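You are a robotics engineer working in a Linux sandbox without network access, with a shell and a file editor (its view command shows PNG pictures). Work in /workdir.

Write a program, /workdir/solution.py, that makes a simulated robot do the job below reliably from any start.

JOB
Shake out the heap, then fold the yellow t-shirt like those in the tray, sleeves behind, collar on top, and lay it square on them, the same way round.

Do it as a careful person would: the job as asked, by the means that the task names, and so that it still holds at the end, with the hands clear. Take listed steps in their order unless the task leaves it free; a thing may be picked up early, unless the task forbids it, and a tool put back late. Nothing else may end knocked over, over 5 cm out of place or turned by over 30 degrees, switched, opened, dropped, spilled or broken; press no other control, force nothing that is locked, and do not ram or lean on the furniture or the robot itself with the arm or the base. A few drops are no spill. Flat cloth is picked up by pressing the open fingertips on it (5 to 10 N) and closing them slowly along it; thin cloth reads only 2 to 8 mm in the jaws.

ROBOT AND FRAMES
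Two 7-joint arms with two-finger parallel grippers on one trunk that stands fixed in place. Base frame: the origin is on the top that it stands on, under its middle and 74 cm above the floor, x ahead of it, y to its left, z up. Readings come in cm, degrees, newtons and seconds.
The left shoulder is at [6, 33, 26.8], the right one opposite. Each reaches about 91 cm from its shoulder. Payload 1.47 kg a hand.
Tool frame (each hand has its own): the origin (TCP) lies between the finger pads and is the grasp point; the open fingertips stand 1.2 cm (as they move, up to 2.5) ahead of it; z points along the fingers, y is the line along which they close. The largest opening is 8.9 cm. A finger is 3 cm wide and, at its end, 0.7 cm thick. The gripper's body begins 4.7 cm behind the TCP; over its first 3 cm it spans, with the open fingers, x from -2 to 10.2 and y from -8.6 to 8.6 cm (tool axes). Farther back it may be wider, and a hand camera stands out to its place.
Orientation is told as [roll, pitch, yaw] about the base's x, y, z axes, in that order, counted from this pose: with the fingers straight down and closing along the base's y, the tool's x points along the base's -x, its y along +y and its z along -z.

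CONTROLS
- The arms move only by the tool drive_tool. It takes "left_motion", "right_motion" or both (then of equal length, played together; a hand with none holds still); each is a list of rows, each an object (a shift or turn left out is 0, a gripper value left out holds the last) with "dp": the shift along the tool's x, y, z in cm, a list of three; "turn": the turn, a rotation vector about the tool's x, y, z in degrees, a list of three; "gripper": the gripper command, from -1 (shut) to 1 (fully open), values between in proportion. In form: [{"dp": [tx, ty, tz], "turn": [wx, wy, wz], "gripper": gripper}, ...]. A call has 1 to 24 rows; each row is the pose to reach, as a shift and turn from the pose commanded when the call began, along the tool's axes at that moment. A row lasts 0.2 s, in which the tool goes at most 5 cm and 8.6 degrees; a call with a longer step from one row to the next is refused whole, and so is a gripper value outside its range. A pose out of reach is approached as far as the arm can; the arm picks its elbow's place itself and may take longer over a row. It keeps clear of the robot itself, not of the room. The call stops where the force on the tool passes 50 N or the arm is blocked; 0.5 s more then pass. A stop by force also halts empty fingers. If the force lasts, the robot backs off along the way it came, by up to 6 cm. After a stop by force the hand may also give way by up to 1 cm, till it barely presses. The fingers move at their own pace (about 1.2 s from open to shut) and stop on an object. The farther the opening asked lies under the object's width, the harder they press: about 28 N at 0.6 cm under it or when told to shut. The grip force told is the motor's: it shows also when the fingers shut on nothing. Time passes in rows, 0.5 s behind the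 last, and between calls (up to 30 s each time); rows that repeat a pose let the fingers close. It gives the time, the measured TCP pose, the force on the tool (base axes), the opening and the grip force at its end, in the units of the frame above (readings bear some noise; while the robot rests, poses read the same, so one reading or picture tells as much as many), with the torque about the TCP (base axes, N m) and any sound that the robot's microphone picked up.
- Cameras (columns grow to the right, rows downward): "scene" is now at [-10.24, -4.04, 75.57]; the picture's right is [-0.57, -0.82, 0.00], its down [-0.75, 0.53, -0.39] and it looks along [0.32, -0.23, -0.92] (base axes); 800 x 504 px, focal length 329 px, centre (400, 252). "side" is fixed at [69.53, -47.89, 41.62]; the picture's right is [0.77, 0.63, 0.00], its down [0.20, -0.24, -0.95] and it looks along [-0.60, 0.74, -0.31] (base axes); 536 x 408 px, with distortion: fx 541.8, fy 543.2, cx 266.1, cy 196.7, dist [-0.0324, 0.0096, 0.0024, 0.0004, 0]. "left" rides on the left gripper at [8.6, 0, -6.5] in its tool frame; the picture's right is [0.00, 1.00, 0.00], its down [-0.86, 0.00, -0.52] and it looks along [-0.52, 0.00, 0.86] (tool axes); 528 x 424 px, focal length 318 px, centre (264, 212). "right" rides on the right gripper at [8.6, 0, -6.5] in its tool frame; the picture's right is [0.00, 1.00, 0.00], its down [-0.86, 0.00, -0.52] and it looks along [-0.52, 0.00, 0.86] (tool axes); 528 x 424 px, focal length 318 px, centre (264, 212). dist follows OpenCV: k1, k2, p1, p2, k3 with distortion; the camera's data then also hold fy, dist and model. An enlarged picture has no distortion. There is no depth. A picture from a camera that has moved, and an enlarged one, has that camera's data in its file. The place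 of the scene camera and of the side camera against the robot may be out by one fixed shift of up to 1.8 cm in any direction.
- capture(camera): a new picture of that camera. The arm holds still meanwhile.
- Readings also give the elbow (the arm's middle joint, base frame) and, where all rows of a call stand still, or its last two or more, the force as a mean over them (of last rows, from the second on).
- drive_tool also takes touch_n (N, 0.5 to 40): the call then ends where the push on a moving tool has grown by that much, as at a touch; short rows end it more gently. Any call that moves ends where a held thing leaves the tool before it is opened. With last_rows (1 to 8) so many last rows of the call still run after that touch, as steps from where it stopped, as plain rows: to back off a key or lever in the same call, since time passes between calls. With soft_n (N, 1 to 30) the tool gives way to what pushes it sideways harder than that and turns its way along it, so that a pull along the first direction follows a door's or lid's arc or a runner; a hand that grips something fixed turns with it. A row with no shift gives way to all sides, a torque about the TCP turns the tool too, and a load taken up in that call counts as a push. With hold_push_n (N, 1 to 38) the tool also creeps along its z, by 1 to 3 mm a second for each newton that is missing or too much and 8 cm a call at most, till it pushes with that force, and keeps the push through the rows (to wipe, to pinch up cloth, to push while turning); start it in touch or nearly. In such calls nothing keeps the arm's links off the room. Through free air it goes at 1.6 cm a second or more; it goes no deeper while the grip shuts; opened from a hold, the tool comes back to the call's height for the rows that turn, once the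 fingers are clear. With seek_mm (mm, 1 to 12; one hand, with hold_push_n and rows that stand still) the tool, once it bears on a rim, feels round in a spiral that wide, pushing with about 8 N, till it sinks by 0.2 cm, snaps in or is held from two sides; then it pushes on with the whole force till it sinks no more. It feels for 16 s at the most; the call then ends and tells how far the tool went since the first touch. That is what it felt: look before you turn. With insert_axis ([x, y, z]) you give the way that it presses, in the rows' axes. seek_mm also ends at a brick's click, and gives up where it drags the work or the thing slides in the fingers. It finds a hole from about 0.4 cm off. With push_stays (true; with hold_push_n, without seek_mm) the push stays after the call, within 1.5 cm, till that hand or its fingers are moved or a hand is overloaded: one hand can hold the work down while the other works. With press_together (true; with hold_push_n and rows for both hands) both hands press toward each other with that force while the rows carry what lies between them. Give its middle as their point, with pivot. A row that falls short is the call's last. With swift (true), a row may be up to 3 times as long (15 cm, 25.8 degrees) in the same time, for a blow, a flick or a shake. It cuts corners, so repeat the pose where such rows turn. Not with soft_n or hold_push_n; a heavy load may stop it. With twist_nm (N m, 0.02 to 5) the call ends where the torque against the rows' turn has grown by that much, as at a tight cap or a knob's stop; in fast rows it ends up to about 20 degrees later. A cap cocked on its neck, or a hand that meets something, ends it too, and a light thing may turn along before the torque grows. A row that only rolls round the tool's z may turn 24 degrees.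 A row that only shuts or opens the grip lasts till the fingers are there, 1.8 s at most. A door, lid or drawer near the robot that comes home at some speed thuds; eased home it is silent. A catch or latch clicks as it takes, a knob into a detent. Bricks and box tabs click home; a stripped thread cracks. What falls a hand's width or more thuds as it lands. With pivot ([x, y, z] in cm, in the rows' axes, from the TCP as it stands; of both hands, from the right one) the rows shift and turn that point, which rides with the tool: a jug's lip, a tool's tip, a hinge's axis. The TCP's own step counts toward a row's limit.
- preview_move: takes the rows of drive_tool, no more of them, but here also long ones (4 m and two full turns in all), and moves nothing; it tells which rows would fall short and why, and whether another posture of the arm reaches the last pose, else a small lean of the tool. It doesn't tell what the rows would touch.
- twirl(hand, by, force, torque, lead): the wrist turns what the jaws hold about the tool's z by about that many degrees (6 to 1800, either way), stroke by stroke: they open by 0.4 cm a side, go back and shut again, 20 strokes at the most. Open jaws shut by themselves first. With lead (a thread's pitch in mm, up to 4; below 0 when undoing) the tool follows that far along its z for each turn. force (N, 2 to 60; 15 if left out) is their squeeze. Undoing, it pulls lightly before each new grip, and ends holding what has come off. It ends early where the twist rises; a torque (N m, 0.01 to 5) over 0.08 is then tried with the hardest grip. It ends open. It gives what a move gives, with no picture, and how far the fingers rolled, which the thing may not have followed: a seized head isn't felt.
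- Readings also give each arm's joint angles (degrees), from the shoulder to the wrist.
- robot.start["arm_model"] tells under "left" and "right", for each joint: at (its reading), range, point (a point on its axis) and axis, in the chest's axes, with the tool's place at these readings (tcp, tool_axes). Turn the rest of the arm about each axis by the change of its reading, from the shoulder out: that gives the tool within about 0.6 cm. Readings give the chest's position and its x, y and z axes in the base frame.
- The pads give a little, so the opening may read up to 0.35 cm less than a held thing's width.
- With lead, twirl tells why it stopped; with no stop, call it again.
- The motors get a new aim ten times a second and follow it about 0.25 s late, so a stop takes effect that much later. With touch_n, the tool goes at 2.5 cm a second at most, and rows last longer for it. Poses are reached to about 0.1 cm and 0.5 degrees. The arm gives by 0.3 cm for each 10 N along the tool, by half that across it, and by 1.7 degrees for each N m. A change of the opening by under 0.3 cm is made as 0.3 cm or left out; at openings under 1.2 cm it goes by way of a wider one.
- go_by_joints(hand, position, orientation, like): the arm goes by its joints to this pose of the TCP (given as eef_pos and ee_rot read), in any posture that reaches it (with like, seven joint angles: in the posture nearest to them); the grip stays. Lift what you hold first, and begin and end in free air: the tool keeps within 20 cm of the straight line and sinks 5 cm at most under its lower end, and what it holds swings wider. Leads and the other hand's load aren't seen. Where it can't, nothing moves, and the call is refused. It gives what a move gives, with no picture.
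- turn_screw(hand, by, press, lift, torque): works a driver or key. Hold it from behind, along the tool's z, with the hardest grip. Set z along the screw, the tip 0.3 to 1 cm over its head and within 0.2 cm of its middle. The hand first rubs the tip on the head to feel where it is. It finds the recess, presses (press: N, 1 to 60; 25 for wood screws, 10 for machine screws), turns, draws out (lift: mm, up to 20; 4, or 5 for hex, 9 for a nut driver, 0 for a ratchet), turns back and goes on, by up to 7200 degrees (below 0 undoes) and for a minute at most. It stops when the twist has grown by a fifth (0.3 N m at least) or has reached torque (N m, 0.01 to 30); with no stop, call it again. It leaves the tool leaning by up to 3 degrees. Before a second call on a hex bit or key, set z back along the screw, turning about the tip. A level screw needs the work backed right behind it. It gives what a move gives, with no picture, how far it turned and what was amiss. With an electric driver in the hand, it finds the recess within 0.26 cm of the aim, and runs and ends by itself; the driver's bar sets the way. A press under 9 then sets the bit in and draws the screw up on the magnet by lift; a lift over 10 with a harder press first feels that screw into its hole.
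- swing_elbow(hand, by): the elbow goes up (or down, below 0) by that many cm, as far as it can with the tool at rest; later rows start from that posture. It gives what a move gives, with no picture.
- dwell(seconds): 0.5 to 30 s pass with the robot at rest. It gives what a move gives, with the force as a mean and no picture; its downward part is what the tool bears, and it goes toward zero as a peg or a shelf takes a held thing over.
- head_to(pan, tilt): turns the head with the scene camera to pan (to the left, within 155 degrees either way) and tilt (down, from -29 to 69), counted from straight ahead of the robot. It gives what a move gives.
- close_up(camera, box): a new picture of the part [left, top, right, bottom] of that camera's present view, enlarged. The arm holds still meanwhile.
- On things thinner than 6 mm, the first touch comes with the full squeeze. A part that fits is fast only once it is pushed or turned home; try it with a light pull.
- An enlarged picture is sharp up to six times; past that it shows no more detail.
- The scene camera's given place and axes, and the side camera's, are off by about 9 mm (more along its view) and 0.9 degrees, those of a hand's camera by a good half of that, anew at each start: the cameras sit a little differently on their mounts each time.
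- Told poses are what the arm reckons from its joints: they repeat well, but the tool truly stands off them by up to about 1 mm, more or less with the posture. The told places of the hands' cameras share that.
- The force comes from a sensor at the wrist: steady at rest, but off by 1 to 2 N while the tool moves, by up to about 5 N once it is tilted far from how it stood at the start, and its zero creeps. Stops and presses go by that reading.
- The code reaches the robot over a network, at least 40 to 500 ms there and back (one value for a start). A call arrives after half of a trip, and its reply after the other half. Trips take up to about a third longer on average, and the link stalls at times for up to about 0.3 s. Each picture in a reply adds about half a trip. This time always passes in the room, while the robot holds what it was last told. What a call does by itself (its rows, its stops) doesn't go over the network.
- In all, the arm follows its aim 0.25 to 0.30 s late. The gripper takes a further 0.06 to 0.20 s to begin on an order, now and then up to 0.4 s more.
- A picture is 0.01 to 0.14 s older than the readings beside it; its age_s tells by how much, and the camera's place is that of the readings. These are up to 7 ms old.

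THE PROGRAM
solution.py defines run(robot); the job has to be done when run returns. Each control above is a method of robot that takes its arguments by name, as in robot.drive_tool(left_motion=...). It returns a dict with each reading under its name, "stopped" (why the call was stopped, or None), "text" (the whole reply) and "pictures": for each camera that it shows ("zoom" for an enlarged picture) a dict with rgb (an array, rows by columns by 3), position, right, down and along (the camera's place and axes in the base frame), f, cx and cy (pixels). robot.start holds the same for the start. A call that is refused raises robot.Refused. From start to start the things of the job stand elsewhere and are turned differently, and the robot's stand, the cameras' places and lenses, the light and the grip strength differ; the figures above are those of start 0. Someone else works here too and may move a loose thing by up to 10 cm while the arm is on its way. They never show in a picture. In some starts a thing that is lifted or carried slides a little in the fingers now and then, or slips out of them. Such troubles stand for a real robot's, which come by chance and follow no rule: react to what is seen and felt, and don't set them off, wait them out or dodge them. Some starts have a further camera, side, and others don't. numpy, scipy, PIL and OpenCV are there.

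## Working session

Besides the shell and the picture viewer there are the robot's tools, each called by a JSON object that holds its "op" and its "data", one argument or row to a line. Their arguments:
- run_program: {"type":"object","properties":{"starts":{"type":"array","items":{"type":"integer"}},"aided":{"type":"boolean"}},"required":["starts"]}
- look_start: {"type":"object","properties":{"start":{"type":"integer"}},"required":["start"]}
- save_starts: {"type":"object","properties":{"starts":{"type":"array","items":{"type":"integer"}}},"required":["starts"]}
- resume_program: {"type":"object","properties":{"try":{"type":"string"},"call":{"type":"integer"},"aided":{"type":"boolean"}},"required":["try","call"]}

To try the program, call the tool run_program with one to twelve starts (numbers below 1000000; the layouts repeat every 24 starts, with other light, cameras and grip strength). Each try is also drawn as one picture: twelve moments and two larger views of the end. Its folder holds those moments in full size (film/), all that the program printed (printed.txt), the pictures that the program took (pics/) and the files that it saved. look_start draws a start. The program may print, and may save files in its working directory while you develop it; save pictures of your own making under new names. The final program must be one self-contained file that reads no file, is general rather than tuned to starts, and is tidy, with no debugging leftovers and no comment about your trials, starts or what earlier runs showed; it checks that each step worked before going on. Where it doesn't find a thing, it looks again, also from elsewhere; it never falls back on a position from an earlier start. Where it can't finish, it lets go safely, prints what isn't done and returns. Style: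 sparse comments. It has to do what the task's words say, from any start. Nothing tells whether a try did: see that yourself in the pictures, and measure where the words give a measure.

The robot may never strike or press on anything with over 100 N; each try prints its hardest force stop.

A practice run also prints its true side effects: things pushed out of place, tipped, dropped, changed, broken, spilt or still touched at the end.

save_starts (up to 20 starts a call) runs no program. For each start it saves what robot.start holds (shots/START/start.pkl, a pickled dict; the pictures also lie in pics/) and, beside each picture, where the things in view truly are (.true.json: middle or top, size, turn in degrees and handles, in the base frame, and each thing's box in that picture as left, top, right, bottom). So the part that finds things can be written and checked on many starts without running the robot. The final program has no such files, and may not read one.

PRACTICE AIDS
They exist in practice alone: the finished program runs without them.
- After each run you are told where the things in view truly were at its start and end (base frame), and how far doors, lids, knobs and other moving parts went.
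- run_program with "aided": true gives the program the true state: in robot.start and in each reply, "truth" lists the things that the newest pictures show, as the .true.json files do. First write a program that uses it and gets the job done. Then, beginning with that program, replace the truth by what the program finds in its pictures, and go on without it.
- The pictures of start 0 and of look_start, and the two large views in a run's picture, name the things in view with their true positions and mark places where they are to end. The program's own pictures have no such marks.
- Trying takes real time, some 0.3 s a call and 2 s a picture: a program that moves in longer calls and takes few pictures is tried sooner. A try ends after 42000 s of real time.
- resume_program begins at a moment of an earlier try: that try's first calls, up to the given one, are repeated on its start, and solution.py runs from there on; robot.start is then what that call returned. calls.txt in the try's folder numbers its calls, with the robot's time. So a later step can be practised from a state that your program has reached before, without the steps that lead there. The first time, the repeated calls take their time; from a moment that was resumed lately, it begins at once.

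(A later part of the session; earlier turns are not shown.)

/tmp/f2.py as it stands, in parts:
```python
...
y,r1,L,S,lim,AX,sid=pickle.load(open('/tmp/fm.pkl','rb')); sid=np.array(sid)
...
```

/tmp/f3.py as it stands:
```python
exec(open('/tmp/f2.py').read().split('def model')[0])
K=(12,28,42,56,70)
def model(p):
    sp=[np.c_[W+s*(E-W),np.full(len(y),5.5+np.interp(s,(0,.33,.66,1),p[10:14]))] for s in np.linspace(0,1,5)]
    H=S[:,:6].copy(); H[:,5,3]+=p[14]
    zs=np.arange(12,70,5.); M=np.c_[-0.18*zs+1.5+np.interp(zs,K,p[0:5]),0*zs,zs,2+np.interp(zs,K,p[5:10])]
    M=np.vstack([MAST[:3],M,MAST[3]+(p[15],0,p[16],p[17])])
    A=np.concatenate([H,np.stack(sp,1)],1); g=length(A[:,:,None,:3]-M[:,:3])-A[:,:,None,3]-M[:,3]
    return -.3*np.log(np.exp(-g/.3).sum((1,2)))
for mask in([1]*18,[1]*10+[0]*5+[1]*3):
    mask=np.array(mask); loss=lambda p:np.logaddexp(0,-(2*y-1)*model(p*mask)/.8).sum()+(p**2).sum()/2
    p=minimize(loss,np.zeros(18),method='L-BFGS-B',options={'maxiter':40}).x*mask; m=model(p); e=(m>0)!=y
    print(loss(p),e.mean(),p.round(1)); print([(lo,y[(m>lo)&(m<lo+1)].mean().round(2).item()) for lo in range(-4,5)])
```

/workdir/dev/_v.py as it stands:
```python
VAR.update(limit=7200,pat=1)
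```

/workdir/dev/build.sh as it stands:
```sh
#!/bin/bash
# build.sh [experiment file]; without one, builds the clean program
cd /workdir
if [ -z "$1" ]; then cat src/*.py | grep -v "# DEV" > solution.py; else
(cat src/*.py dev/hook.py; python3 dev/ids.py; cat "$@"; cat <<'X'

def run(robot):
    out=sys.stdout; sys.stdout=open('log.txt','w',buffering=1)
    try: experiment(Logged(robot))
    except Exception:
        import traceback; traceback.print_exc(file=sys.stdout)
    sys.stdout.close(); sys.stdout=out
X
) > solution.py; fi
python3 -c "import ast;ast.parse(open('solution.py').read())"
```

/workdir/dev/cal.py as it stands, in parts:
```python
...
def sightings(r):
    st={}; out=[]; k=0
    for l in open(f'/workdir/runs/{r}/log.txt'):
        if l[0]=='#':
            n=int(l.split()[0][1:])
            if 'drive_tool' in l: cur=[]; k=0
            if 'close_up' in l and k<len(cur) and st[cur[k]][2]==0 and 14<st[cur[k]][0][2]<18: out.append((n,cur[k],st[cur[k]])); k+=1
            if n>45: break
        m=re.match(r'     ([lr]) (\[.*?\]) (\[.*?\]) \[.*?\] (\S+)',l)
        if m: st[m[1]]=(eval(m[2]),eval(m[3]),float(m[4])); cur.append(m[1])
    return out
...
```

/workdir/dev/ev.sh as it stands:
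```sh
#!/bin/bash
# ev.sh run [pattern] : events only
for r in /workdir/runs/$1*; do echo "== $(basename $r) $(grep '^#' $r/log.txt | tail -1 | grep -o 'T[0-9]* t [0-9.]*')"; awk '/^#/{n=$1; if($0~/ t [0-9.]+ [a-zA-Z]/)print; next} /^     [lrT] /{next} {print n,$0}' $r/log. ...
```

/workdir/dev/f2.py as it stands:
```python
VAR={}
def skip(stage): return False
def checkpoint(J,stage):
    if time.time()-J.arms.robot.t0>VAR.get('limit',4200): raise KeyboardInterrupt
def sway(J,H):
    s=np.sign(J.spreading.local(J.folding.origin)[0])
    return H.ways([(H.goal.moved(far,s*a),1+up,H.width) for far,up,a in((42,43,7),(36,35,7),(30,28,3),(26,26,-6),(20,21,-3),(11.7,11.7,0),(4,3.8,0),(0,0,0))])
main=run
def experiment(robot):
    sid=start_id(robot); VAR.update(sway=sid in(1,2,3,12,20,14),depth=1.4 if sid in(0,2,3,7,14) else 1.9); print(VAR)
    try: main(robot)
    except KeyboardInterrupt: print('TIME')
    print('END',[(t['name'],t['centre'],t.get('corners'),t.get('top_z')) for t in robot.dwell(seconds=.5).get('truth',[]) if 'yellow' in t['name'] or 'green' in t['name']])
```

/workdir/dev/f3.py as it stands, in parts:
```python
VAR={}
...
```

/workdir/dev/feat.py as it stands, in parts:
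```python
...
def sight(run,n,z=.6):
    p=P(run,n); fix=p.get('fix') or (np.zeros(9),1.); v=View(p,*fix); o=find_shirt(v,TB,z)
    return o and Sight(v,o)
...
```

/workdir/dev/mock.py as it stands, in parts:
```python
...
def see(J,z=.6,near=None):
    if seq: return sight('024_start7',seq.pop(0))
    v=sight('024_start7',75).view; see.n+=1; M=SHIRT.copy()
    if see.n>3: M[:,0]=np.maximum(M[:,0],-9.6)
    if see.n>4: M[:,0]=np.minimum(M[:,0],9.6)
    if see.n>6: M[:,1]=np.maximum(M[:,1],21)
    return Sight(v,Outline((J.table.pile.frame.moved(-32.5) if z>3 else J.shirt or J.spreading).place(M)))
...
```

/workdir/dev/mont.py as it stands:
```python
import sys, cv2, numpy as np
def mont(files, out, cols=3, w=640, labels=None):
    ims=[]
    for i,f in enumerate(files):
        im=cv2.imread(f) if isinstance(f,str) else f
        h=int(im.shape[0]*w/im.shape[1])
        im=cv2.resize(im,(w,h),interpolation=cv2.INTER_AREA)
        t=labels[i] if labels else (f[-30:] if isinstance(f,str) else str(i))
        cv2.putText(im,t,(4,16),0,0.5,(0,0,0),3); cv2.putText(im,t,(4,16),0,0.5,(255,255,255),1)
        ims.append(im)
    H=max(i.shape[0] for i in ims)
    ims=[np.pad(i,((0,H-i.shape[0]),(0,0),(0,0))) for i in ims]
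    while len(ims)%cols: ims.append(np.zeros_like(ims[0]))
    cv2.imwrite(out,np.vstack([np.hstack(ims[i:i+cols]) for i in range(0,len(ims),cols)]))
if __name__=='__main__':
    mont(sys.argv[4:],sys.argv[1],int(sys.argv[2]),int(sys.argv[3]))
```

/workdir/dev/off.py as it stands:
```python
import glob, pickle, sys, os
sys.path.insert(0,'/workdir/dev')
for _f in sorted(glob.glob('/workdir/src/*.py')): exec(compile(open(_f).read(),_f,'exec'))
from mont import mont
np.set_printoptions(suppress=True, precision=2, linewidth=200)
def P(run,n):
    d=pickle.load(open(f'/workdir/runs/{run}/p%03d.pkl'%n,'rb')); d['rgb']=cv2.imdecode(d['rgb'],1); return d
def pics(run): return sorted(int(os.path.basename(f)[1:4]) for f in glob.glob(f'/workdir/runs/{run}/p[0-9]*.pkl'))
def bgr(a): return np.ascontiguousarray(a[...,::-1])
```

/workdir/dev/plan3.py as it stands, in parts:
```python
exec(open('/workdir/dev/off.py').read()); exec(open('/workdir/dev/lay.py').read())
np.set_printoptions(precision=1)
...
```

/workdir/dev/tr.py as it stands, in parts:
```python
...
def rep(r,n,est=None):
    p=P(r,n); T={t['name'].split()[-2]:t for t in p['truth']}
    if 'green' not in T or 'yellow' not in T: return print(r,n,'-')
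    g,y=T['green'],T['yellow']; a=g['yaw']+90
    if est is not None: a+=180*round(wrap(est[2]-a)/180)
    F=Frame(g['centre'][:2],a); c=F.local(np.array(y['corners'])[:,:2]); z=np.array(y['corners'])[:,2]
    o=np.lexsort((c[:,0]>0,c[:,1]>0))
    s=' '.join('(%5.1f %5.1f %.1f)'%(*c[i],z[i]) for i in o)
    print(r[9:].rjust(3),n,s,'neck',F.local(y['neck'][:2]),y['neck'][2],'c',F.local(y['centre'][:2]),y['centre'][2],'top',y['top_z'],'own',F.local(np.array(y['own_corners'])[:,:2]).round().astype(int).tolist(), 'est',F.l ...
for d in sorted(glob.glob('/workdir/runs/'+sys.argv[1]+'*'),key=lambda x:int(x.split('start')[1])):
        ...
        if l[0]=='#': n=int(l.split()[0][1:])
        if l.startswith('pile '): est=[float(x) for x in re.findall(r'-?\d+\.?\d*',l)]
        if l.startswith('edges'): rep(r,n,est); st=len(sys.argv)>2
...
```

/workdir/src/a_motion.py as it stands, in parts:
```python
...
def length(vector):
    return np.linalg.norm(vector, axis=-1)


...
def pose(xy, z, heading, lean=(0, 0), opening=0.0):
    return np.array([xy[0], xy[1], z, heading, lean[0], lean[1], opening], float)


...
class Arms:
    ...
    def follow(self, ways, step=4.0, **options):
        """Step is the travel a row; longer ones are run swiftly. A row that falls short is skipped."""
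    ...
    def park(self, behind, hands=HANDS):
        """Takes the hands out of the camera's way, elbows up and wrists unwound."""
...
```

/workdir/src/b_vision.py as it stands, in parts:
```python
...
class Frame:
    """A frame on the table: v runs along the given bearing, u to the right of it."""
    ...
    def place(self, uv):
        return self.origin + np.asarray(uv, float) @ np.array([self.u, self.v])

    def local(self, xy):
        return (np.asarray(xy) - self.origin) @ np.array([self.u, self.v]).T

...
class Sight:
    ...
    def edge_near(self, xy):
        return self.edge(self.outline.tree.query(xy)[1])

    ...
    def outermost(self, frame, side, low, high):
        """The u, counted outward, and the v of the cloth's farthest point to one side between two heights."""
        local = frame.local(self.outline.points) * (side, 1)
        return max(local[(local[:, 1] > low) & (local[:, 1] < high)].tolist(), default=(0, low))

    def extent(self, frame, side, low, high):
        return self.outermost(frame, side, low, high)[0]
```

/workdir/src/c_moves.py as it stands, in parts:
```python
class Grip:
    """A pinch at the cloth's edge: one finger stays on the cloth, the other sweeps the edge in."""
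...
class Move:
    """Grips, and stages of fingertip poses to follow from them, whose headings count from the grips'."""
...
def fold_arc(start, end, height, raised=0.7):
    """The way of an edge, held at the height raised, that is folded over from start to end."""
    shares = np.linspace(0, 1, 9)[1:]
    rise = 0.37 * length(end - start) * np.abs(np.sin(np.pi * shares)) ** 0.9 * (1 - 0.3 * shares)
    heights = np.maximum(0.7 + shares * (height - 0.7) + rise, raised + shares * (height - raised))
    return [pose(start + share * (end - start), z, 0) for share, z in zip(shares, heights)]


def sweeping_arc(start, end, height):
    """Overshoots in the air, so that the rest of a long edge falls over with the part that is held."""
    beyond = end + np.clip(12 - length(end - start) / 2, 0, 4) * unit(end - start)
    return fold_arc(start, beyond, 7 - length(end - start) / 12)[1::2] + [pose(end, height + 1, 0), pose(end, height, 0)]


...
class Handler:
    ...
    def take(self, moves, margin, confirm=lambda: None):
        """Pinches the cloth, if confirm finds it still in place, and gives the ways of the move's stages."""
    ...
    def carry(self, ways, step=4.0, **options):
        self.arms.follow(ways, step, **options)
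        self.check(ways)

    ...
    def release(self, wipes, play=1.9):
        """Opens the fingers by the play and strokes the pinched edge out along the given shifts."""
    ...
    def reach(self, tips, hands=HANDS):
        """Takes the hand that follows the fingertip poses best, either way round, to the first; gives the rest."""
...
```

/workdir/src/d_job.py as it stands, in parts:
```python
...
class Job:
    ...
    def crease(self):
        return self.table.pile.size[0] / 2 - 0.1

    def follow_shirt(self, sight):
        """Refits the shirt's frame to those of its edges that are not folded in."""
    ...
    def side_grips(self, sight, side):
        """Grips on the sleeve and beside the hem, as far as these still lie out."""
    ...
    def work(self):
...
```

```bash
cd /workdir && cat > dev/x1.py <<'E'
def custom(J):
    H=J.hands; sight=J.see(); J.follow_shirt(sight); S=J.shirt; c=J.crease(); side=1
    def sleeve(sight,sweep):
        g=J.side_grips(sight,side)[0]; S=J.shirt; u,v=S.local(g.point); e=S.place((2*c+.3-u,v)); print('sleeve',u,v)
        way=sweeping_arc(g.point,e+.06*length(e-g.point)*S.v-.8*S.u,2.5) if sweep else fold_arc(g.point,e,2.5)
        H.carry(*H.take([Move({'left':g},{'left':way})],-4)); H.release({'left':-3.5*S.u})
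    if 'v' in VAR:
        v=VAR['v']; g=Grip(S.place((sight.extent(S,1,v-1,v+1),v)),S.u,1.9); u=S.local(g.point)[0]; e=S.place((2*c-VAR['deep']-u,v+VAR['up']))
        H.carry(*H.take([Move({'left':g},{'left':fold_arc(g.point,e,1.9)})],-4)); H.release({'left':-3.5*S.u})
        J.arms.park(True); sight=J.see(); J.follow_shirt(sight); sleeve(sight,0)
    else:
        sleeve(sight,1); J.arms.park(True); J.follow_shirt(J.see())
        for z in VAR['z']:
            H.arms.follow(H.reach([pose(S.place((u,4)),h,S.angle,-10*S.u*0) for u,h in ((18,9),(17,2.2),(12,2.2),(9,z),(4,z),(3,8))],['left']),2.)
            J.arms.park(True); J.follow_shirt(J.see())
    J.arms.park(True)
    if VAR.get('go'): J.work()
    else: J.follow_shirt(J.see())
E
sed -i '/^def on_pile/,$d' dev/f3.py; python3 dev/rs.py 030_start36:123:fold_sides 030_start15:120:fold_sides; echo "VAR.update(limit=7200,v=9,deep=1.0,up=1.0,go=1,once=1)" > dev/_v.py; python3 dev/mock.py 2>&1 | cut -c1-200 | head -70 | tail -32; dev/build.sh dev/f3.py dev/_rs.py dev/x1.py dev/_v.py
```

```text
flat [-17.06  16.45] 174.00317207391964 0.03040369246998286 0.15166326517175172 [24.17977320511065, 24.156165204367873] False
STAGE fold_sides
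fit [-17.06  16.45] 174.0079392989152 0.04159987813549942 0.11413073917689782 [[15.9, 15.9, 22.5, 24.2], [15.9, 15.9, 22.5, 24.2]]
take margin 2.4446585178375244 {'r': array([-52.79,  -3.87,   3.1 ,  13.38,   0.93,  -3.89,   3.8 ]), 'l': array([ -22.24,    0.69,    3.07, -185.99,   -0.42,   -3.98,    4.1 ])}
widths [0.7, 0.7]
side -1 ['right', 'left'] [array([-22. ,  34.1]), array([-14. ,   3.5])] 9.002449245079044 9.310551290080806
drawn [-9.  0.] 0.004767224995561037
STAGE fold_sides
fit [-18.01   7.5 ] 174.01886030701309 0.037594516787109344 0.12663068139929168 [[9.6, 9.6, 9.6, 9.6], [15.9, 15.9, 22.5, 24.2]]
take margin 5.514729564701099 {'l': array([ -48.61,   34.71,    3.1 , -206.25,    1.77,    3.59,    3.8 ])}
widths [0.7]
side 1 ['left'] [array([21.93, 33.98]), array([14. ,  3.5])] 0 9.310551290080806
STAGE fold_sides
fit [-18.01   7.5 ] 174.01876106576117 0.03805401116911705 0.12415869489606171 [[9.6, 9.6, 9.6, 9.6], [9.6, 9.6, 9.6, 9.6]]
STAGE fold_in_half
packet [-39.79   9.78] 174.01876106576117 [19.2 43.8] 0.9788233290188583
fit [-18.01   7.5 ] 174.01866182450925 0.03805401116912027 0.12415869489611964 [[9.6, 9.6, 9.6, 9.6], [9.6, 9.6, 9.6, 9.6]]
take margin 1.4164233207702637 {'r': array([-18.96,   0.14,   2.95, 264.02,  -0.67, -10.56,   4.8 ]), 'l': array([ -17.24,   14.42,    2.98, -275.98,    5.92,   -1.56,    4.8 ])}
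widths [0.7, 0.7]
STAGE fold_in_half
packet [-50.23  10.88] 174.01866182450925 [19.2 22.8] 0.9593220612298654
STAGE stack
pile [-28.13 -20.11] 85.78573378708958 [18.82 22.59]
packet [-50.23  10.88] 174.01866182450925 [19.2 22.8] 0.9593220612298654
take margin 2.3318357467651367 {'r': array([-40.36,   1.65,   2.69,  84.02,   5.05, -28.53,   6.2 ]), 'l': array([ -38.75,   16.91,    2.92, -275.98,    7.96,   -0.83,    6.2 ])}
widths [0.7, 0.7]
stack end [array([-21.12, -28.21,   8.9 , 175.79,   9.  ,   0.  ,   0.  ]), array([ -36.43,  -26.16,    8.64, -184.21,  -14.  ,   24.25,    0.  ])]
STAGE pat_down
STAGE inspect
edges [ 0.33 -0.24  0.26 -0.29] 0.10854588728686565 [19.41 22.07] 0.9445926225064397
The shirt is folded and lies on the pile.
3.674238681793213
```

{"op": "resume_program", "data": {
  "try": "030_start36",
  "call": 123,
  "aided": true
}}

```text
start 36: the program ran to its end; ended at 207 s after 20 calls; force stops 0; side effects: kid tee is still touched; picture: runs/031_start36/film.png
truly, at the start (base frame, cm): yellow t-shirt middle [14.1, -15.7, 3.2], its own corners (two of the hem, then the upper outer ends) [[14.5, -23.6, 0.1], [13.6, -16.4, 0.1], [23.9, -10.8, 0.1], [6.4, -21.2, 0.1]], the middle of its top edge [16.3, -7.3, 0.5], 20% lying open
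truly, at the end (base frame, cm): yellow t-shirt middle [-45.7, 4.8, 0.7], its own corners (two of the hem, then the upper outer ends) [[-25.3, 8.8, 2.3], [-23.5, 3.3, 1.8], [-58.2, -3.5, 1.7], [-54.3, 17.5, 0.1]], the middle of its top edge [-65.2, 1.6, 0.2], 62% lying open; folded green t-shirt middle [-16.1, -24.0, 3.6], turned 5.0 degrees; folded blue t-shirt middle [-16.7, -24.0, 1.5], turned 2.0 degrees; clothes tray middle [-16.4, -24.3, 1.3], turned -86.0 degrees
```

```bash
cd /workdir; dev/ev.sh 031 | head -40; python3 dev/se.py 2 800 031_start36:0:4
```

```text
== 031_start36 T174 t 207.3
 RESUME 030_start36 123 {'limit': 7200, 'v': 9, 'deep': 1.0, 'up': 1.0, 'go': 1, 'once': 1}
#124 
#124 pile [-16.3 -24. ] 95.92 [18.8 22.8]
#124 table 46.5 84.5 44.0 42.0 place [-24. 6.] 186.0
#127 SEE
#127 fit [-22.9 5.7] 185.40 0.16 0.44 [[9.2, 9.7, 9.9, 10.0], [16.0, 16.0, 21.2, 20.4]]
#128 take margin 5.52 {'l': ([ -33.4, 20.9, 3.1, -174.6, -0.4, 4. , 4.1])}
#132 widths [0.32]
#138 SEE
#138 fit [-23. 5.3] 185.80 0.27 1.27 [[8.6, 9.2, 9.2, 9.3], [9.3, 12.0, 19.1, 19.1]]
#138 sleeve 17.46 31.00
#139 take margin 5.21 {'l': ([ -55.8, 21.6, 3.1, -175.7, -0.3, 4. , 3.8])}
#143 Traceback (most recent call last):
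#143 File "solution.py", line 1552, in run
#143 try: experiment(Logged(robot))
#143 ~~~~~~~~~~^^^^^^^^^^^^^^^
#143 File "solution.py", line 1527, in experiment
#143 try: custom(J) if 'custom' in globals() else J.work()
#143 ~~~~~~^^^
#143 File "solution.py", line 1539, in custom
#143 J.arms.park(True); sight=J.see(); J.follow_shirt(sight); sleeve(sight,0)
#143 ~~~~~~^^^^^^^^^
#143 File "solution.py", line 1535, in sleeve
#143 H.carry(*H.take([Move({'left':g},{'left':way})],-4)); H.release({'left':-3.5*S.u})
#143 ~~~~~~^^^^^^^^^^^^^^^^^^^^^^^^^^^^^^^^^^^^
#143 File "solution.py", line 1007, in take
#143 self.check(closing)
#143 ~~~~~~~~~~^^^^^^^^^
#143 File "solution.py", line 977, in check
#143 raise Setback("the cloth is not in the fingers")
#143 <run_path>.Setback: the cloth is not in the fingers
2
```

View /workdir/view/a.jpg

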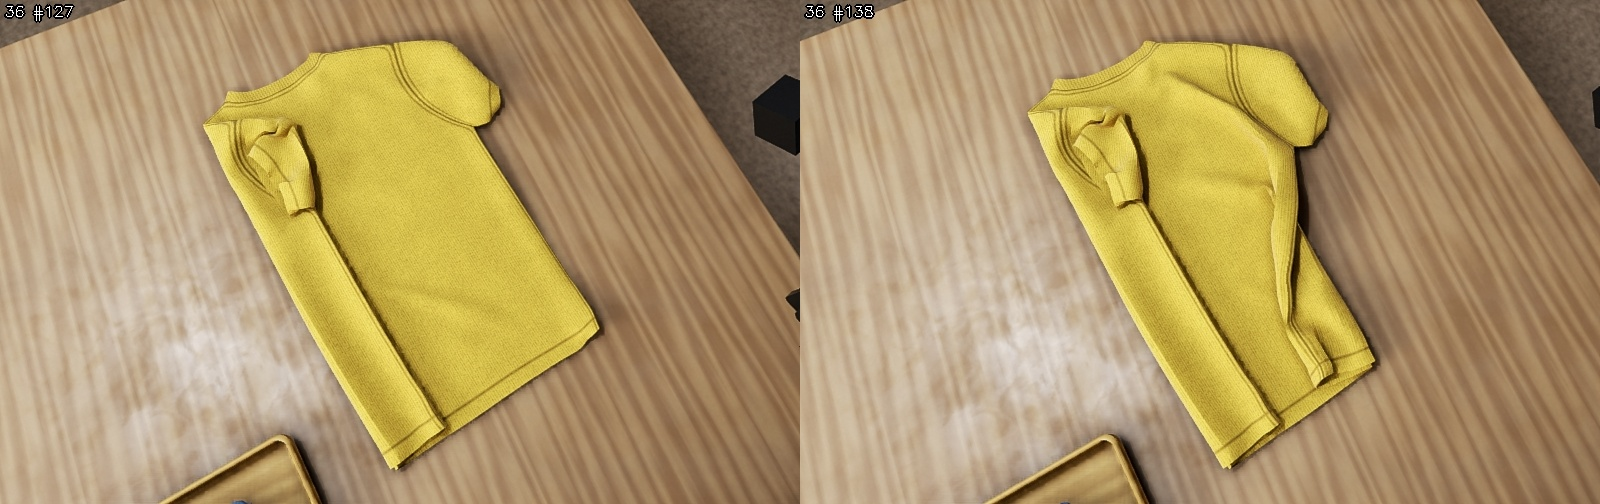

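```bash
cd /workdir && echo "VAR.update(limit=7200,z=(1.1,0.5),once=1)" > dev/_v.py; dev/build.sh dev/f3.py dev/_rs.py dev/x1.py dev/_v.py
```

```text
(no output)
```

{"op": "resume_program", "data": {
  "try": "030_start36",
  "call": 123,
  "aided": true
}}

```text
start 36: the program ran to its end; ended at 221 s after 31 calls; force stops 0; side effects: none; picture: runs/032_start36/film.png
truly, at the start (base frame, cm): yellow t-shirt middle [14.1, -15.7, 3.2], its own corners (two of the hem, then the upper outer ends) [[14.5, -23.6, 0.1], [13.6, -16.4, 0.1], [23.9, -10.8, 0.1], [6.4, -21.2, 0.1]], the middle of its top edge [16.3, -7.3, 0.5], 20% lying open
truly, at the end (base frame, cm): yellow t-shirt middle [-45.9, 2.2, 0.9], its own corners (two of the hem, then the upper outer ends) [[-25.8, 10.7, 0.5], [-23.7, 3.2, 1.8], [-58.3, -3.5, 1.8], [-54.7, 4.2, 2.2]], the middle of its top edge [-65.4, 1.3, 0.2], 48% lying open; folded green t-shirt middle [-16.1, -24.0, 3.6], turned 5.0 degrees; folded blue t-shirt middle [-16.7, -24.0, 1.5], turned 2.0 degrees; clothes tray middle [-16.4, -24.3, 1.3], turned -86.0 degrees
```

```bash
cd /workdir; dev/ev.sh 032 | head -40; python3 dev/se.py 2 800 032_start36:0:4
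```

```text
== 032_start36 T250 t 221.4
 RESUME 030_start36 123 {'limit': 7200, 'z': (1.1, 0.5), 'once': 1}
#124 
#124 pile [-16.3 -24. ] 95.92 [18.8 22.8]
#124 table 46.5 84.5 44.0 42.0 place [-24. 6.] 186.0
#127 SEE
#127 fit [-23. 5.7] 185.42 0.15 0.44 [[9.2, 9.7, 9.8, 10.0], [16.0, 16.0, 21.2, 20.4]]
#127 sleeve 19.07 30.53
#128 take margin 2.93 {'l': ([ -55.7, 23.8, 3.1, -165.9, -1. , 3.9, 3.8])}
#132 widths [0.24]
#138 SEE
#138 fit [-23.1 5.6] 186.13 0.18 0.75 [[8.9, 9.4, 9.4, 9.5], [12.7, 9.6, 8.3, 8.7]]
#144 SEE
#144 fit [-23. 4.7] 184.57 0.37 2.23 [[8.2, 9.1, 9.4, 9.5], [8.6, 8.2, 8.3, 8.6]]
#151 SEE
#151 fit [-23. 4.4] 184.00 0.43 2.76 [[7.9, 9.0, 9.4, 9.5], [7.4, 8.1, 8.3, 8.5]]
#153 SEE
#153 fit [-23. 4.4] 183.99 0.43 2.75 [[7.9, 9.0, 9.4, 9.5], [7.4, 8.1, 8.3, 8.5]]
#154 END [('yellow t-shirt', [-45.9, 2.2, 0.9], [[-26.3, 11.7, 0.2], [-65.7, 9.3, 0.6], [-63.3, -7.7, 1.5], [-22.5, -2.8, 1.4]], 4.3), ('folded green t-shirt', [-16.1, -2
4
```

View /workdir/view/a.jpg

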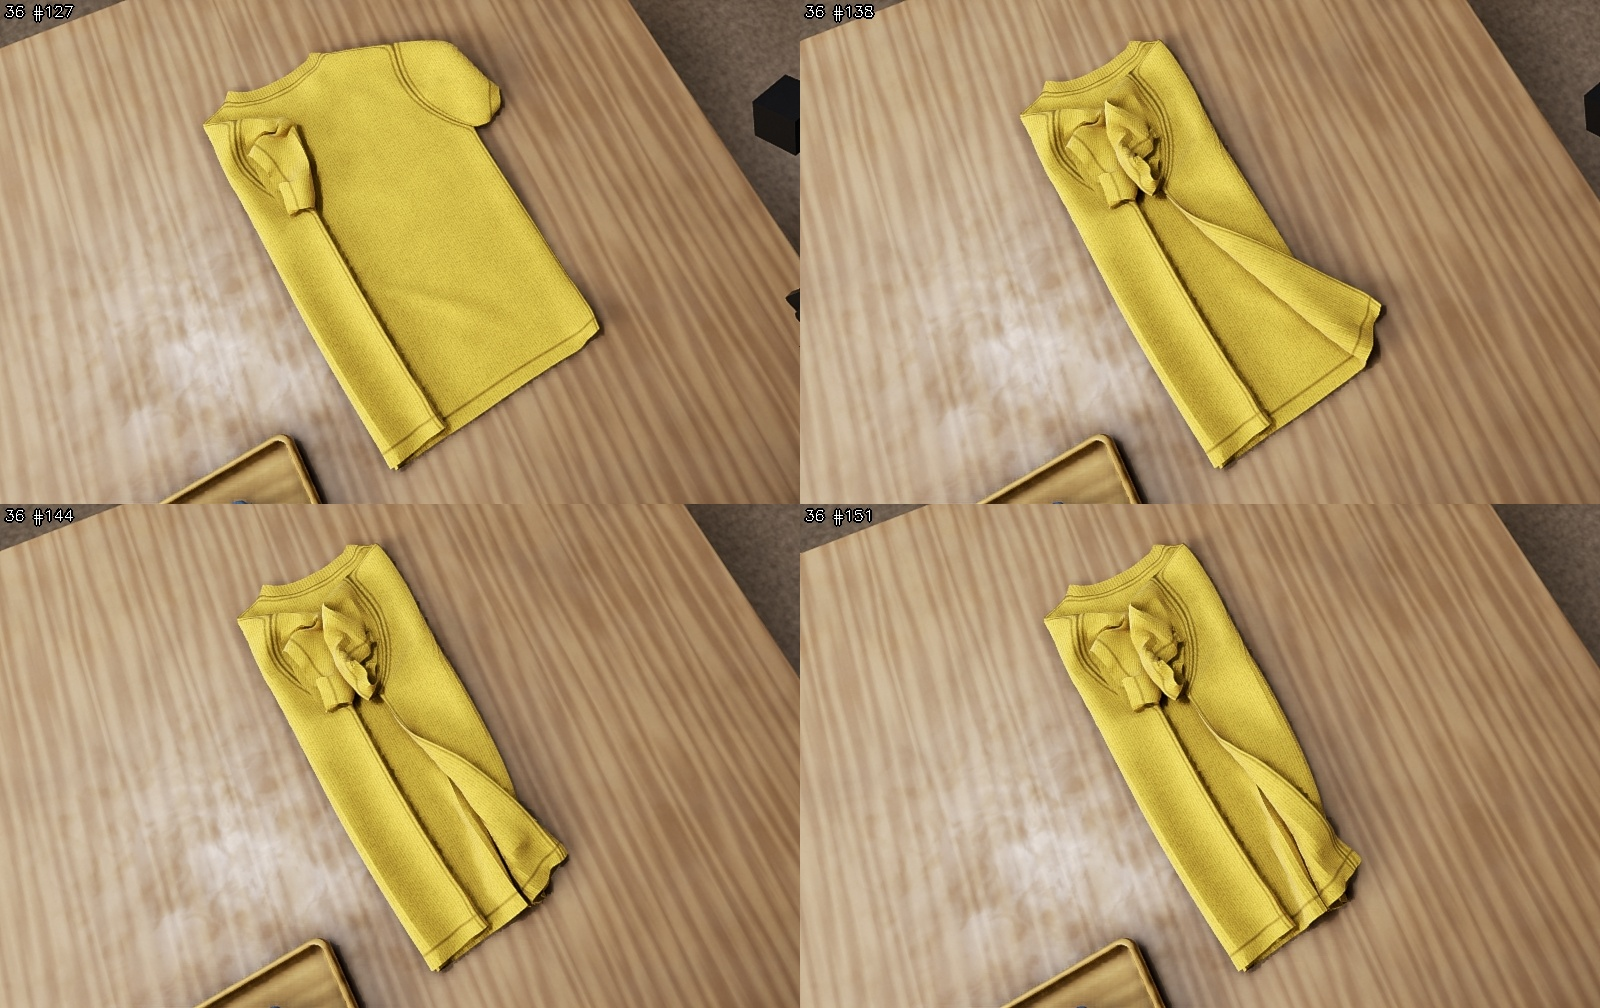

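```bash
cd /workdir && cat > dev/t1.py <<'E'
exec(open('/workdir/dev/off.py').read())
import re
for r,n in (('032_start36',138),('030_start15',133),('030_start23',134),('030_start32',133),('030_start16',133),('030_start6',133),('028_start19',145)):
    log=open(f'runs/{r}/log.txt').read(); i=log.index('\n#%d '%n); f=re.search(r'\nfit .*',log[i:])[0]; e=[float(x) for x in re.findall(r'-?\d+\.?\d*',f)]
    y=[t for t in P(r,n)['truth'] if 'yellow' in t['name']][0]; F=Frame(e[:2],e[2]); c=np.array(y['own_corners']); print(r,np.c_[F.local(c[:,:2]),c[:,2]].round(1).tolist(),e[-4:],y['top_z'])
E
python3 dev/t1.py; dev/ev.sh 029 "fit|side" | head; dev/ev.sh 027 "fit|side" | cut -c1-130 | head -70
```

```text
032_start36 [[12.5, 4.3, 1.5], [-2.3, 0.8, 1.8], [-5.4, 36.0, 1.8], [1.9, 31.6, 2.2]] [12.7, 9.6, 8.3, 8.7] 4.3
030_start15 [[13.5, 5.2, 0.8], [-2.3, 1.2, 1.5], [-6.3, 33.3, 1.4], [-2.3, 33.0, 5.2]] [13.2, 11.1, 8.6, 9.0] 5.2
030_start23 [[9.1, 0.4, 0.8], [-3.7, 0.6, 2.0], [-2.9, 31.7, 2.0], [-1.5, 32.7, 3.2]] [11.1, 10.4, 9.8, 9.7] 3.7
030_start32 [[7.0, 0.1, 0.8], [-3.1, 0.9, 1.6], [-4.2, 34.3, 1.4], [-2.4, 35.2, 2.4]] [10.3, 9.8, 9.3, 9.5] 3.6
030_start16 [[5.7, -0.0, 0.7], [-3.4, 0.8, 1.2], [-4.1, 32.0, 2.2], [-1.6, 32.3, 3.3]] [9.1, 9.0, 9.1, 9.5] 3.9
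030_start6 [[8.2, 0.3, 0.7], [-1.9, 0.9, 1.7], [-1.8, 35.2, 1.7], [-0.2, 32.2, 2.6]] [10.4, 10.5, 9.6, 9.6] 4.1
028_start19 [[7.7, 0.5, 0.7], [-2.4, 1.1, 1.9], [-6.0, 35.9, 2.0], [-1.8, 34.3, 2.2]] [10.5, 10.0, 10.1, 11.0] 3.3
== 029_start14 T745 t 297.4
#103 STAGE fold_sides
#106 fit [-22. 13.8] 181.14 0.26 0.97 [[16.4, 15.9, 20.5, 20.3], [16.1, 16.1, 18.2, 18.1]]
#113 side -1 ['right', 'left'] [([-18.6, 30.9]), ([-14.5, 3.5])] [-21.8 4.5]
#117 STAGE fold_sides
#119 fit [-20. 4.7] 176.52 0.27 1.19 [[9.5, 11.5, 12.3, 12.5], [15.9, 16.0, 19.0, 19.0]]
#126 side -1 ['right'] [([-10.9, 34.6])] [-20. 4.7]
#130 STAGE fold_sides
#132 fit [-19.9 4.8] 176.95 0.23 0.89 [[9.9, 11.4, 11.6, 11.4], [15.8, 16.1, 19.1, 19.2]]
#139 side 1 ['left'] [([17.5, 32.9]), ([13.9, 3.5])] [-19.9 4.8]
== 027_start0 T4476 t 220.2
== 027_start1 T4432 t 228.0
== 027_start12 T4657 t 261.0
== 027_start14 T4425 t 309.2
#100 STAGE fold_sides
#102 fit [-22. 13.8] 181.13 0.25 0.98 [[16.4, 15.9, 20.5, 20.3], [16.1, 16.1, 18.2, 18.1]]
#108 side -1 [([-18.9, 29.1]), ([-14.5, 3.5])] [-21.9 4.5]
#112 STAGE fold_sides
#114 fit [-20. 6.7] 179.02 0.16 0.61 [[11.8, 12.2, 12.4, 12.5], [15.8, 16.1, 19.4, 19.5]]
#120 side -1 [([-11.1, 32.8]), ([-9.9, 3.5])] [-20. 6.7]
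#124 STAGE fold_sides
#126 fit [-19.9 6.5] 178.87 0.17 0.66 [[11.6, 12.4, 12.1, 11.4], [15.9, 16.0, 19.4, 19.6]]
#132 side -1 [([-10.7, 24.1]), ([-9.6, 3.5])] [-19.9 6.5]
#136 STAGE fold_sides
#138 fit [-19.8 6.1] 178.44 0.20 0.64 [[11.7, 11.8, 11.5, 11.5], [15.8, 16.0, 19.4, 19.6]]
#144 side -1 [([-10.1, 27.5]), ([-9.7, 3.5])] [-19.8 6.1]
#148 STAGE fold_sides
#150 fit [-19.7 6.2] 178.67 0.17 0.62 [[11.7, 12.0, 11.6, 11.5], [15.8, 16.0, 19.4, 19.6]]
#156 side -1 [([-10.2, 24.1]), ([-9.8, 3.5])] [-19.7 6.2]
#160 STAGE fold_sides
#162 fit [-19.6 6.2] 178.73 0.19 0.66 [[11.7, 11.9, 11.6, 11.6], [15.8, 16.0, 19.4, 19.6]]
#168 side -1 [([-10.2, 32.6]), ([-9.8, 3.5])] [-19.6 6.2]
== 027_start19 T4310 t 242.5
#112 STAGE fold_sides
#114 fit [-29.7 23.3] 198.90 0.31 1.05 [[16.1, 16.0, 18.8, 19.3], [16.2, 16.0, 19.6, 19.6]]
#120 side -1 [([-16.2, 30.6]), ([-14. , 3.5])] [-26.9 15. ]
#124 STAGE fold_sides
#126 fit [-26.8 16.6] 198.97 0.23 0.84 [[10.8, 10.7, 10.1, 10.3], [15.9, 16.1, 22.6, 22.6]]
#141 side 1 [([19.2, 29. ]), ([14. , 3.5])] [-26.8 16.6]
#145 STAGE fold_sides
#147 fit [-26.5 15.8] 198.81 0.20 0.65 [[9.9, 9.9, 9.3, 9.5], [12.2, 11.3, 10.7, 10.6]]
#153 side 1 [([10.1, 3.5])] [-26.5 15.8]
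#158 STAGE fold_sides
#160 fit [-26.3 15.5] 198.19 0.16 0.55 [[9.4, 9.5, 9.2, 9.6], [12.0, 11.4, 10.8, 10.4]]
#166 side 1 [([9.8, 3.5])] [-26.3 15.5]
#170 STAGE fold_sides
#172 fit [-26.2 15.5] 198.17 0.15 0.52 [[9.4, 9.5, 9.2, 9.6], [12.0, 11.4, 10.8, 10.5]]
#178 side 1 [([9.7, 3.5])] [-26.2 15.5]
== 027_start2 T4271 t 237.4
#111 STAGE fold_sides
#113 fit [-30.9 19.2] 198.31 0.16 0.52 [[16.1, 16.2, 24.1, 24.1], [16.3, 16.3, 19.4, 19.1]]
#119 side -1 [([-20.1, 29.5]), ([-14.2, 3.5])] [-28.1 10.6]
#123 STAGE fold_sides
#125 fit [-27.8 11.8] 196.22 0.27 1.06 [[10.7, 10.5, 9.9, 10.5], [16.1, 16.0, 20.5, 20.1]]
#132 side 1 [([19., 29.]), ([14. , 3.5])] [-27.8 11.8]
#136 STAGE fold_sides
#138 fit [-27.5 10.8] 195.11 0.25 1.11 [[9.4, 9.5, 9.4, 10.2], [11.2, 10.5, 9.7, 9.4]]
#144 side 1 [([9.1, 3.5])] [-27.5 10.8]
#148 STAGE fold_sides
#150 fit [-27.5 11.9] 196.90 0.18 0.76 [[9.3, 9.4, 9.5, 10.0], [11.5, 10.7, 9.8, 9.5]]
#156 side 1 [([9.5, 3.5])] [-27.5 11.9]
#160 STAGE fold_sides
#162 fit [-27.4 12.6] 197.79 0.17 0.77 [[9.2, 9.3, 9.4, 10.0], [11.6, 10.8, 9.8, 9.5]]
#168 side 1 [([9.5, 3.5])] [-27.4 12.6]
== 027_start20 T4873 t 230.6
== 027_start22 T4294 t 210.2
#109 STAGE fold_sides
#111 fit [31.4 22.9] -13.65 0.16 0.53 [[16.9, 16.9, 21.3, 20.8], [16.2, 16.2, 20.4, 18.7]]
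#117 side 1 [([18.3, 28.3]), ([14.3, 3.5])] [29.2 13.9]
== 027_start3 T4272 t 202.6
== 027_start4 T4491 t 219.2
== 027_start7 T4219 t 218.8
#111 STAGE fold_sides
#113 fit [-19.7 16.4] 175.24 0.16 0.43 [[15.9, 16.0, 17.7, 18.4], [16.0, 16.1, 22.0, 20.8]]
#119 side -1 [([-16.3, 29. ]), ([-14. , 3.5])] [-20.4 7.5]
#123 STAGE fold_sides
#125 fit [-19.6 8.4] 172.63 0.23 0.68 [[10.7, 11.0, 11.8, 11.9], [16.0, 16.0, 23.8, 23.5]]
#131 side -1 [([-10.5, 32.4])] [-19.6 8.4]
#135 STAGE fold_sides
#137 fit [-19.6 8.4] 172.57 0.25 0.75 [[10.7, 11.0, 11.3, 11.6], [16.0, 16.0, 23.7, 23.5]]
```

```bash
cd /workdir && cat > dev/x2.py <<'E'
def custom(J):
    H=J.hands; sight=J.see(); J.follow_shirt(sight); S=J.shirt; c=J.crease(); side=1
    def show(w):
        for t in J.arms.state.get('truth',[]):
            if 'yellow' in t['name']:
                q=np.array(t['own_corners']+[t['neck']]); print('at',w,np.c_[S.local(q[:,:2]),q[:,2]].round(1).tolist())
    g=J.side_grips(sight,side)[0]; u,v=S.local(g.point); print('sleeve',u,v)
    W=lambda ws:{'left':[pose(S.place((a,v+b)),z,0) for a,b,z in ws]}
    for st,ws in zip(H.take([Move({'left':g},*[W(ws) for ws in VAR['w']])],-4),VAR['w']):
        H.carry(st,VAR.get('step',4.)); show(ws[-1])
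    H.release({'left':-3.5*S.u}); show('rel')
    J.arms.park(True); sight=J.see(); J.follow_shirt(sight); S=J.shirt
    u,v=sight.outermost(S,1,0,8)
    if u>11.8:
        g=Grip(*sight.edge_near(S.place((u,v+2.5))),1.9); g.opening+=1
        H.carry(*H.take([Move({'left':g},{'left':fold_arc(g.point,S.place((3.2,3.5)),1.9)})],-4)); H.release({'left':-3.5*S.u}); show('touch')
        J.arms.park(True); J.follow_shirt(J.see())
    if VAR.get('go'): J.work()
E
echo "VAR.update(limit=7200,once=1,w=[[(18,0,5),(15,0,9.5)],[(11,0,12.5),(7,0,14)],[(2,0,13.5)],[(-3,0,10)],[(-3,0,6),(-0.5,0,3.5),(-0.5,0,2.5)]])" > dev/_v.py; dev/build.sh dev/f3.py dev/_rs.py dev/x2.py dev/_v.py
```

```text
(no output)
```

{"op": "resume_program", "data": {
  "try": "030_start36",
  "call": 123,
  "aided": true
}}

```text
start 36: the program ran to its end; ended at 226 s after 32 calls; force stops 0; side effects: none; picture: runs/033_start36/film.png
truly, at the start (base frame, cm): yellow t-shirt middle [14.1, -15.7, 3.2], its own corners (two of the hem, then the upper outer ends) [[14.5, -23.6, 0.1], [13.6, -16.4, 0.1], [23.9, -10.8, 0.1], [6.4, -21.2, 0.1]], the middle of its top edge [16.3, -7.3, 0.5], 20% lying open
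truly, at the end (base frame, cm): yellow t-shirt middle [-45.7, 1.9, 1.0], its own corners (two of the hem, then the upper outer ends) [[-24.1, 8.2, 2.7], [-24.0, 3.7, 1.8], [-58.3, -3.6, 1.7], [-52.3, 3.6, 2.9]], the middle of its top edge [-65.4, 1.3, 0.2], 46% lying open; folded green t-shirt middle [-16.1, -24.0, 3.6], turned 5.0 degrees; folded blue t-shirt middle [-16.7, -24.0, 1.5], turned 2.0 degrees; clothes tray middle [-16.4, -24.3, 1.3], turned -86.0 degrees
```

```bash
cd /workdir; dev/ev.sh 033 | head -40; python3 dev/se.py 3 640 033_start36:0:4
```

```text
== 033_start36 T255 t 226.2
 RESUME 030_start36 123 {'limit': 7200, 'once': 1, 'w': [[(18, 0, 5), (15, 0, 9.5)], [(11, 0, 12.5), (7, 0, 14)], [(2, 0, 13.5)], [(-3, 0, 10)], [(-3, 0, 6), (-0.5, 0, 3.
#124 
#124 pile [-16.3 -24. ] 95.92 [18.8 22.8]
#124 table 46.5 84.5 44.0 42.0 place [-24. 6.] 186.0
#127 SEE
#127 fit [-23. 5.7] 185.42 0.15 0.44 [[9.2, 9.7, 9.8, 10.0], [16.0, 16.0, 21.2, 20.4]]
#127 sleeve 19.07 30.53
#128 take margin 3.44 {'l': ([ -55.7, 23.8, 3.1, -165.9, -1. , 3.9, 3.8])}
#132 widths [0.24]
#133 at (15, 0, 9.5) [[15.2, 0.6, 1.6], [-2.6, 0.7, 1.9], [-5.8, 36.0, 1.7], [16.1, 29.9, 6.1], [-0.3, 42.7, 0.2]]
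#134 at (7, 0, 14) [[15.8, 3.6, 1.5], [-1.9, 1.1, 1.8], [-5.8, 36.0, 1.7], [9.0, 30.0, 11.4], [-0.3, 42.7, 0.2]]
#135 at (2, 0, 13.5) [[15.6, 5.3, 1.5], [-1.8, 1.2, 1.8], [-5.8, 36.0, 1.7], [4.0, 30.2, 10.7], [-0.3, 42.7, 0.2]]
#136 at (-3, 0, 10) [[14.8, 5.9, 2.2], [-1.7, 1.3, 1.8], [-5.8, 36.0, 1.7], [-0.6, 30.5, 7.6], [-0.3, 42.7, 0.2]]
#137 at (-0.5, 0, 2.5) [[15.3, 6.5, 1.5], [-1.6, 1.3, 1.8], [-5.9, 36.1, 1.8], [2.1, 30.4, 1.8], [-0.3, 42.7, 0.2]]
#139 at rel [[15.4, 6.5, 1.5], [-1.7, 1.3, 1.8], [-5.9, 36.1, 1.7], [0.8, 30.3, 3.0], [-0.3, 42.7, 0.2]]
#142 SEE
#142 fit [-23. 4.6] 184.80 0.63 2.56 [[7.7, 8.9, 9.2, 9.3], [14.2, 15.3, 6.5, 6.5]]
#143 take margin 6.32 {'l': ([ -33.7, 20.4, 2.9, -151.1, -1.9, 3.5, 5.1])}
#147 widths [0.48]
#150 at touch [[3.6, 0.8, 2.7], [-0.9, 1.1, 1.8], [-5.3, 35.9, 1.7], [1.4, 29.3, 2.9], [0.2, 42.5, 0.2]]
#154 SEE
#154 fit [-23.3 5.5] 186.87 0.47 1.66 [[8.5, 9.1, 9.1, 9.0], [9.0, 7.2, 6.8, 6.9]]
#155 END [('yellow t-shirt', [-45.7, 1.9, 1.0], [[-26.3, 13.9, 0.6], [-67.2, 6.3, 0.4], [-63.3, -7.7, 1.4], [-22.4, -2.3, 1.4]], 5.2), ('folded green t-shirt', [-16.1, -2
3
```

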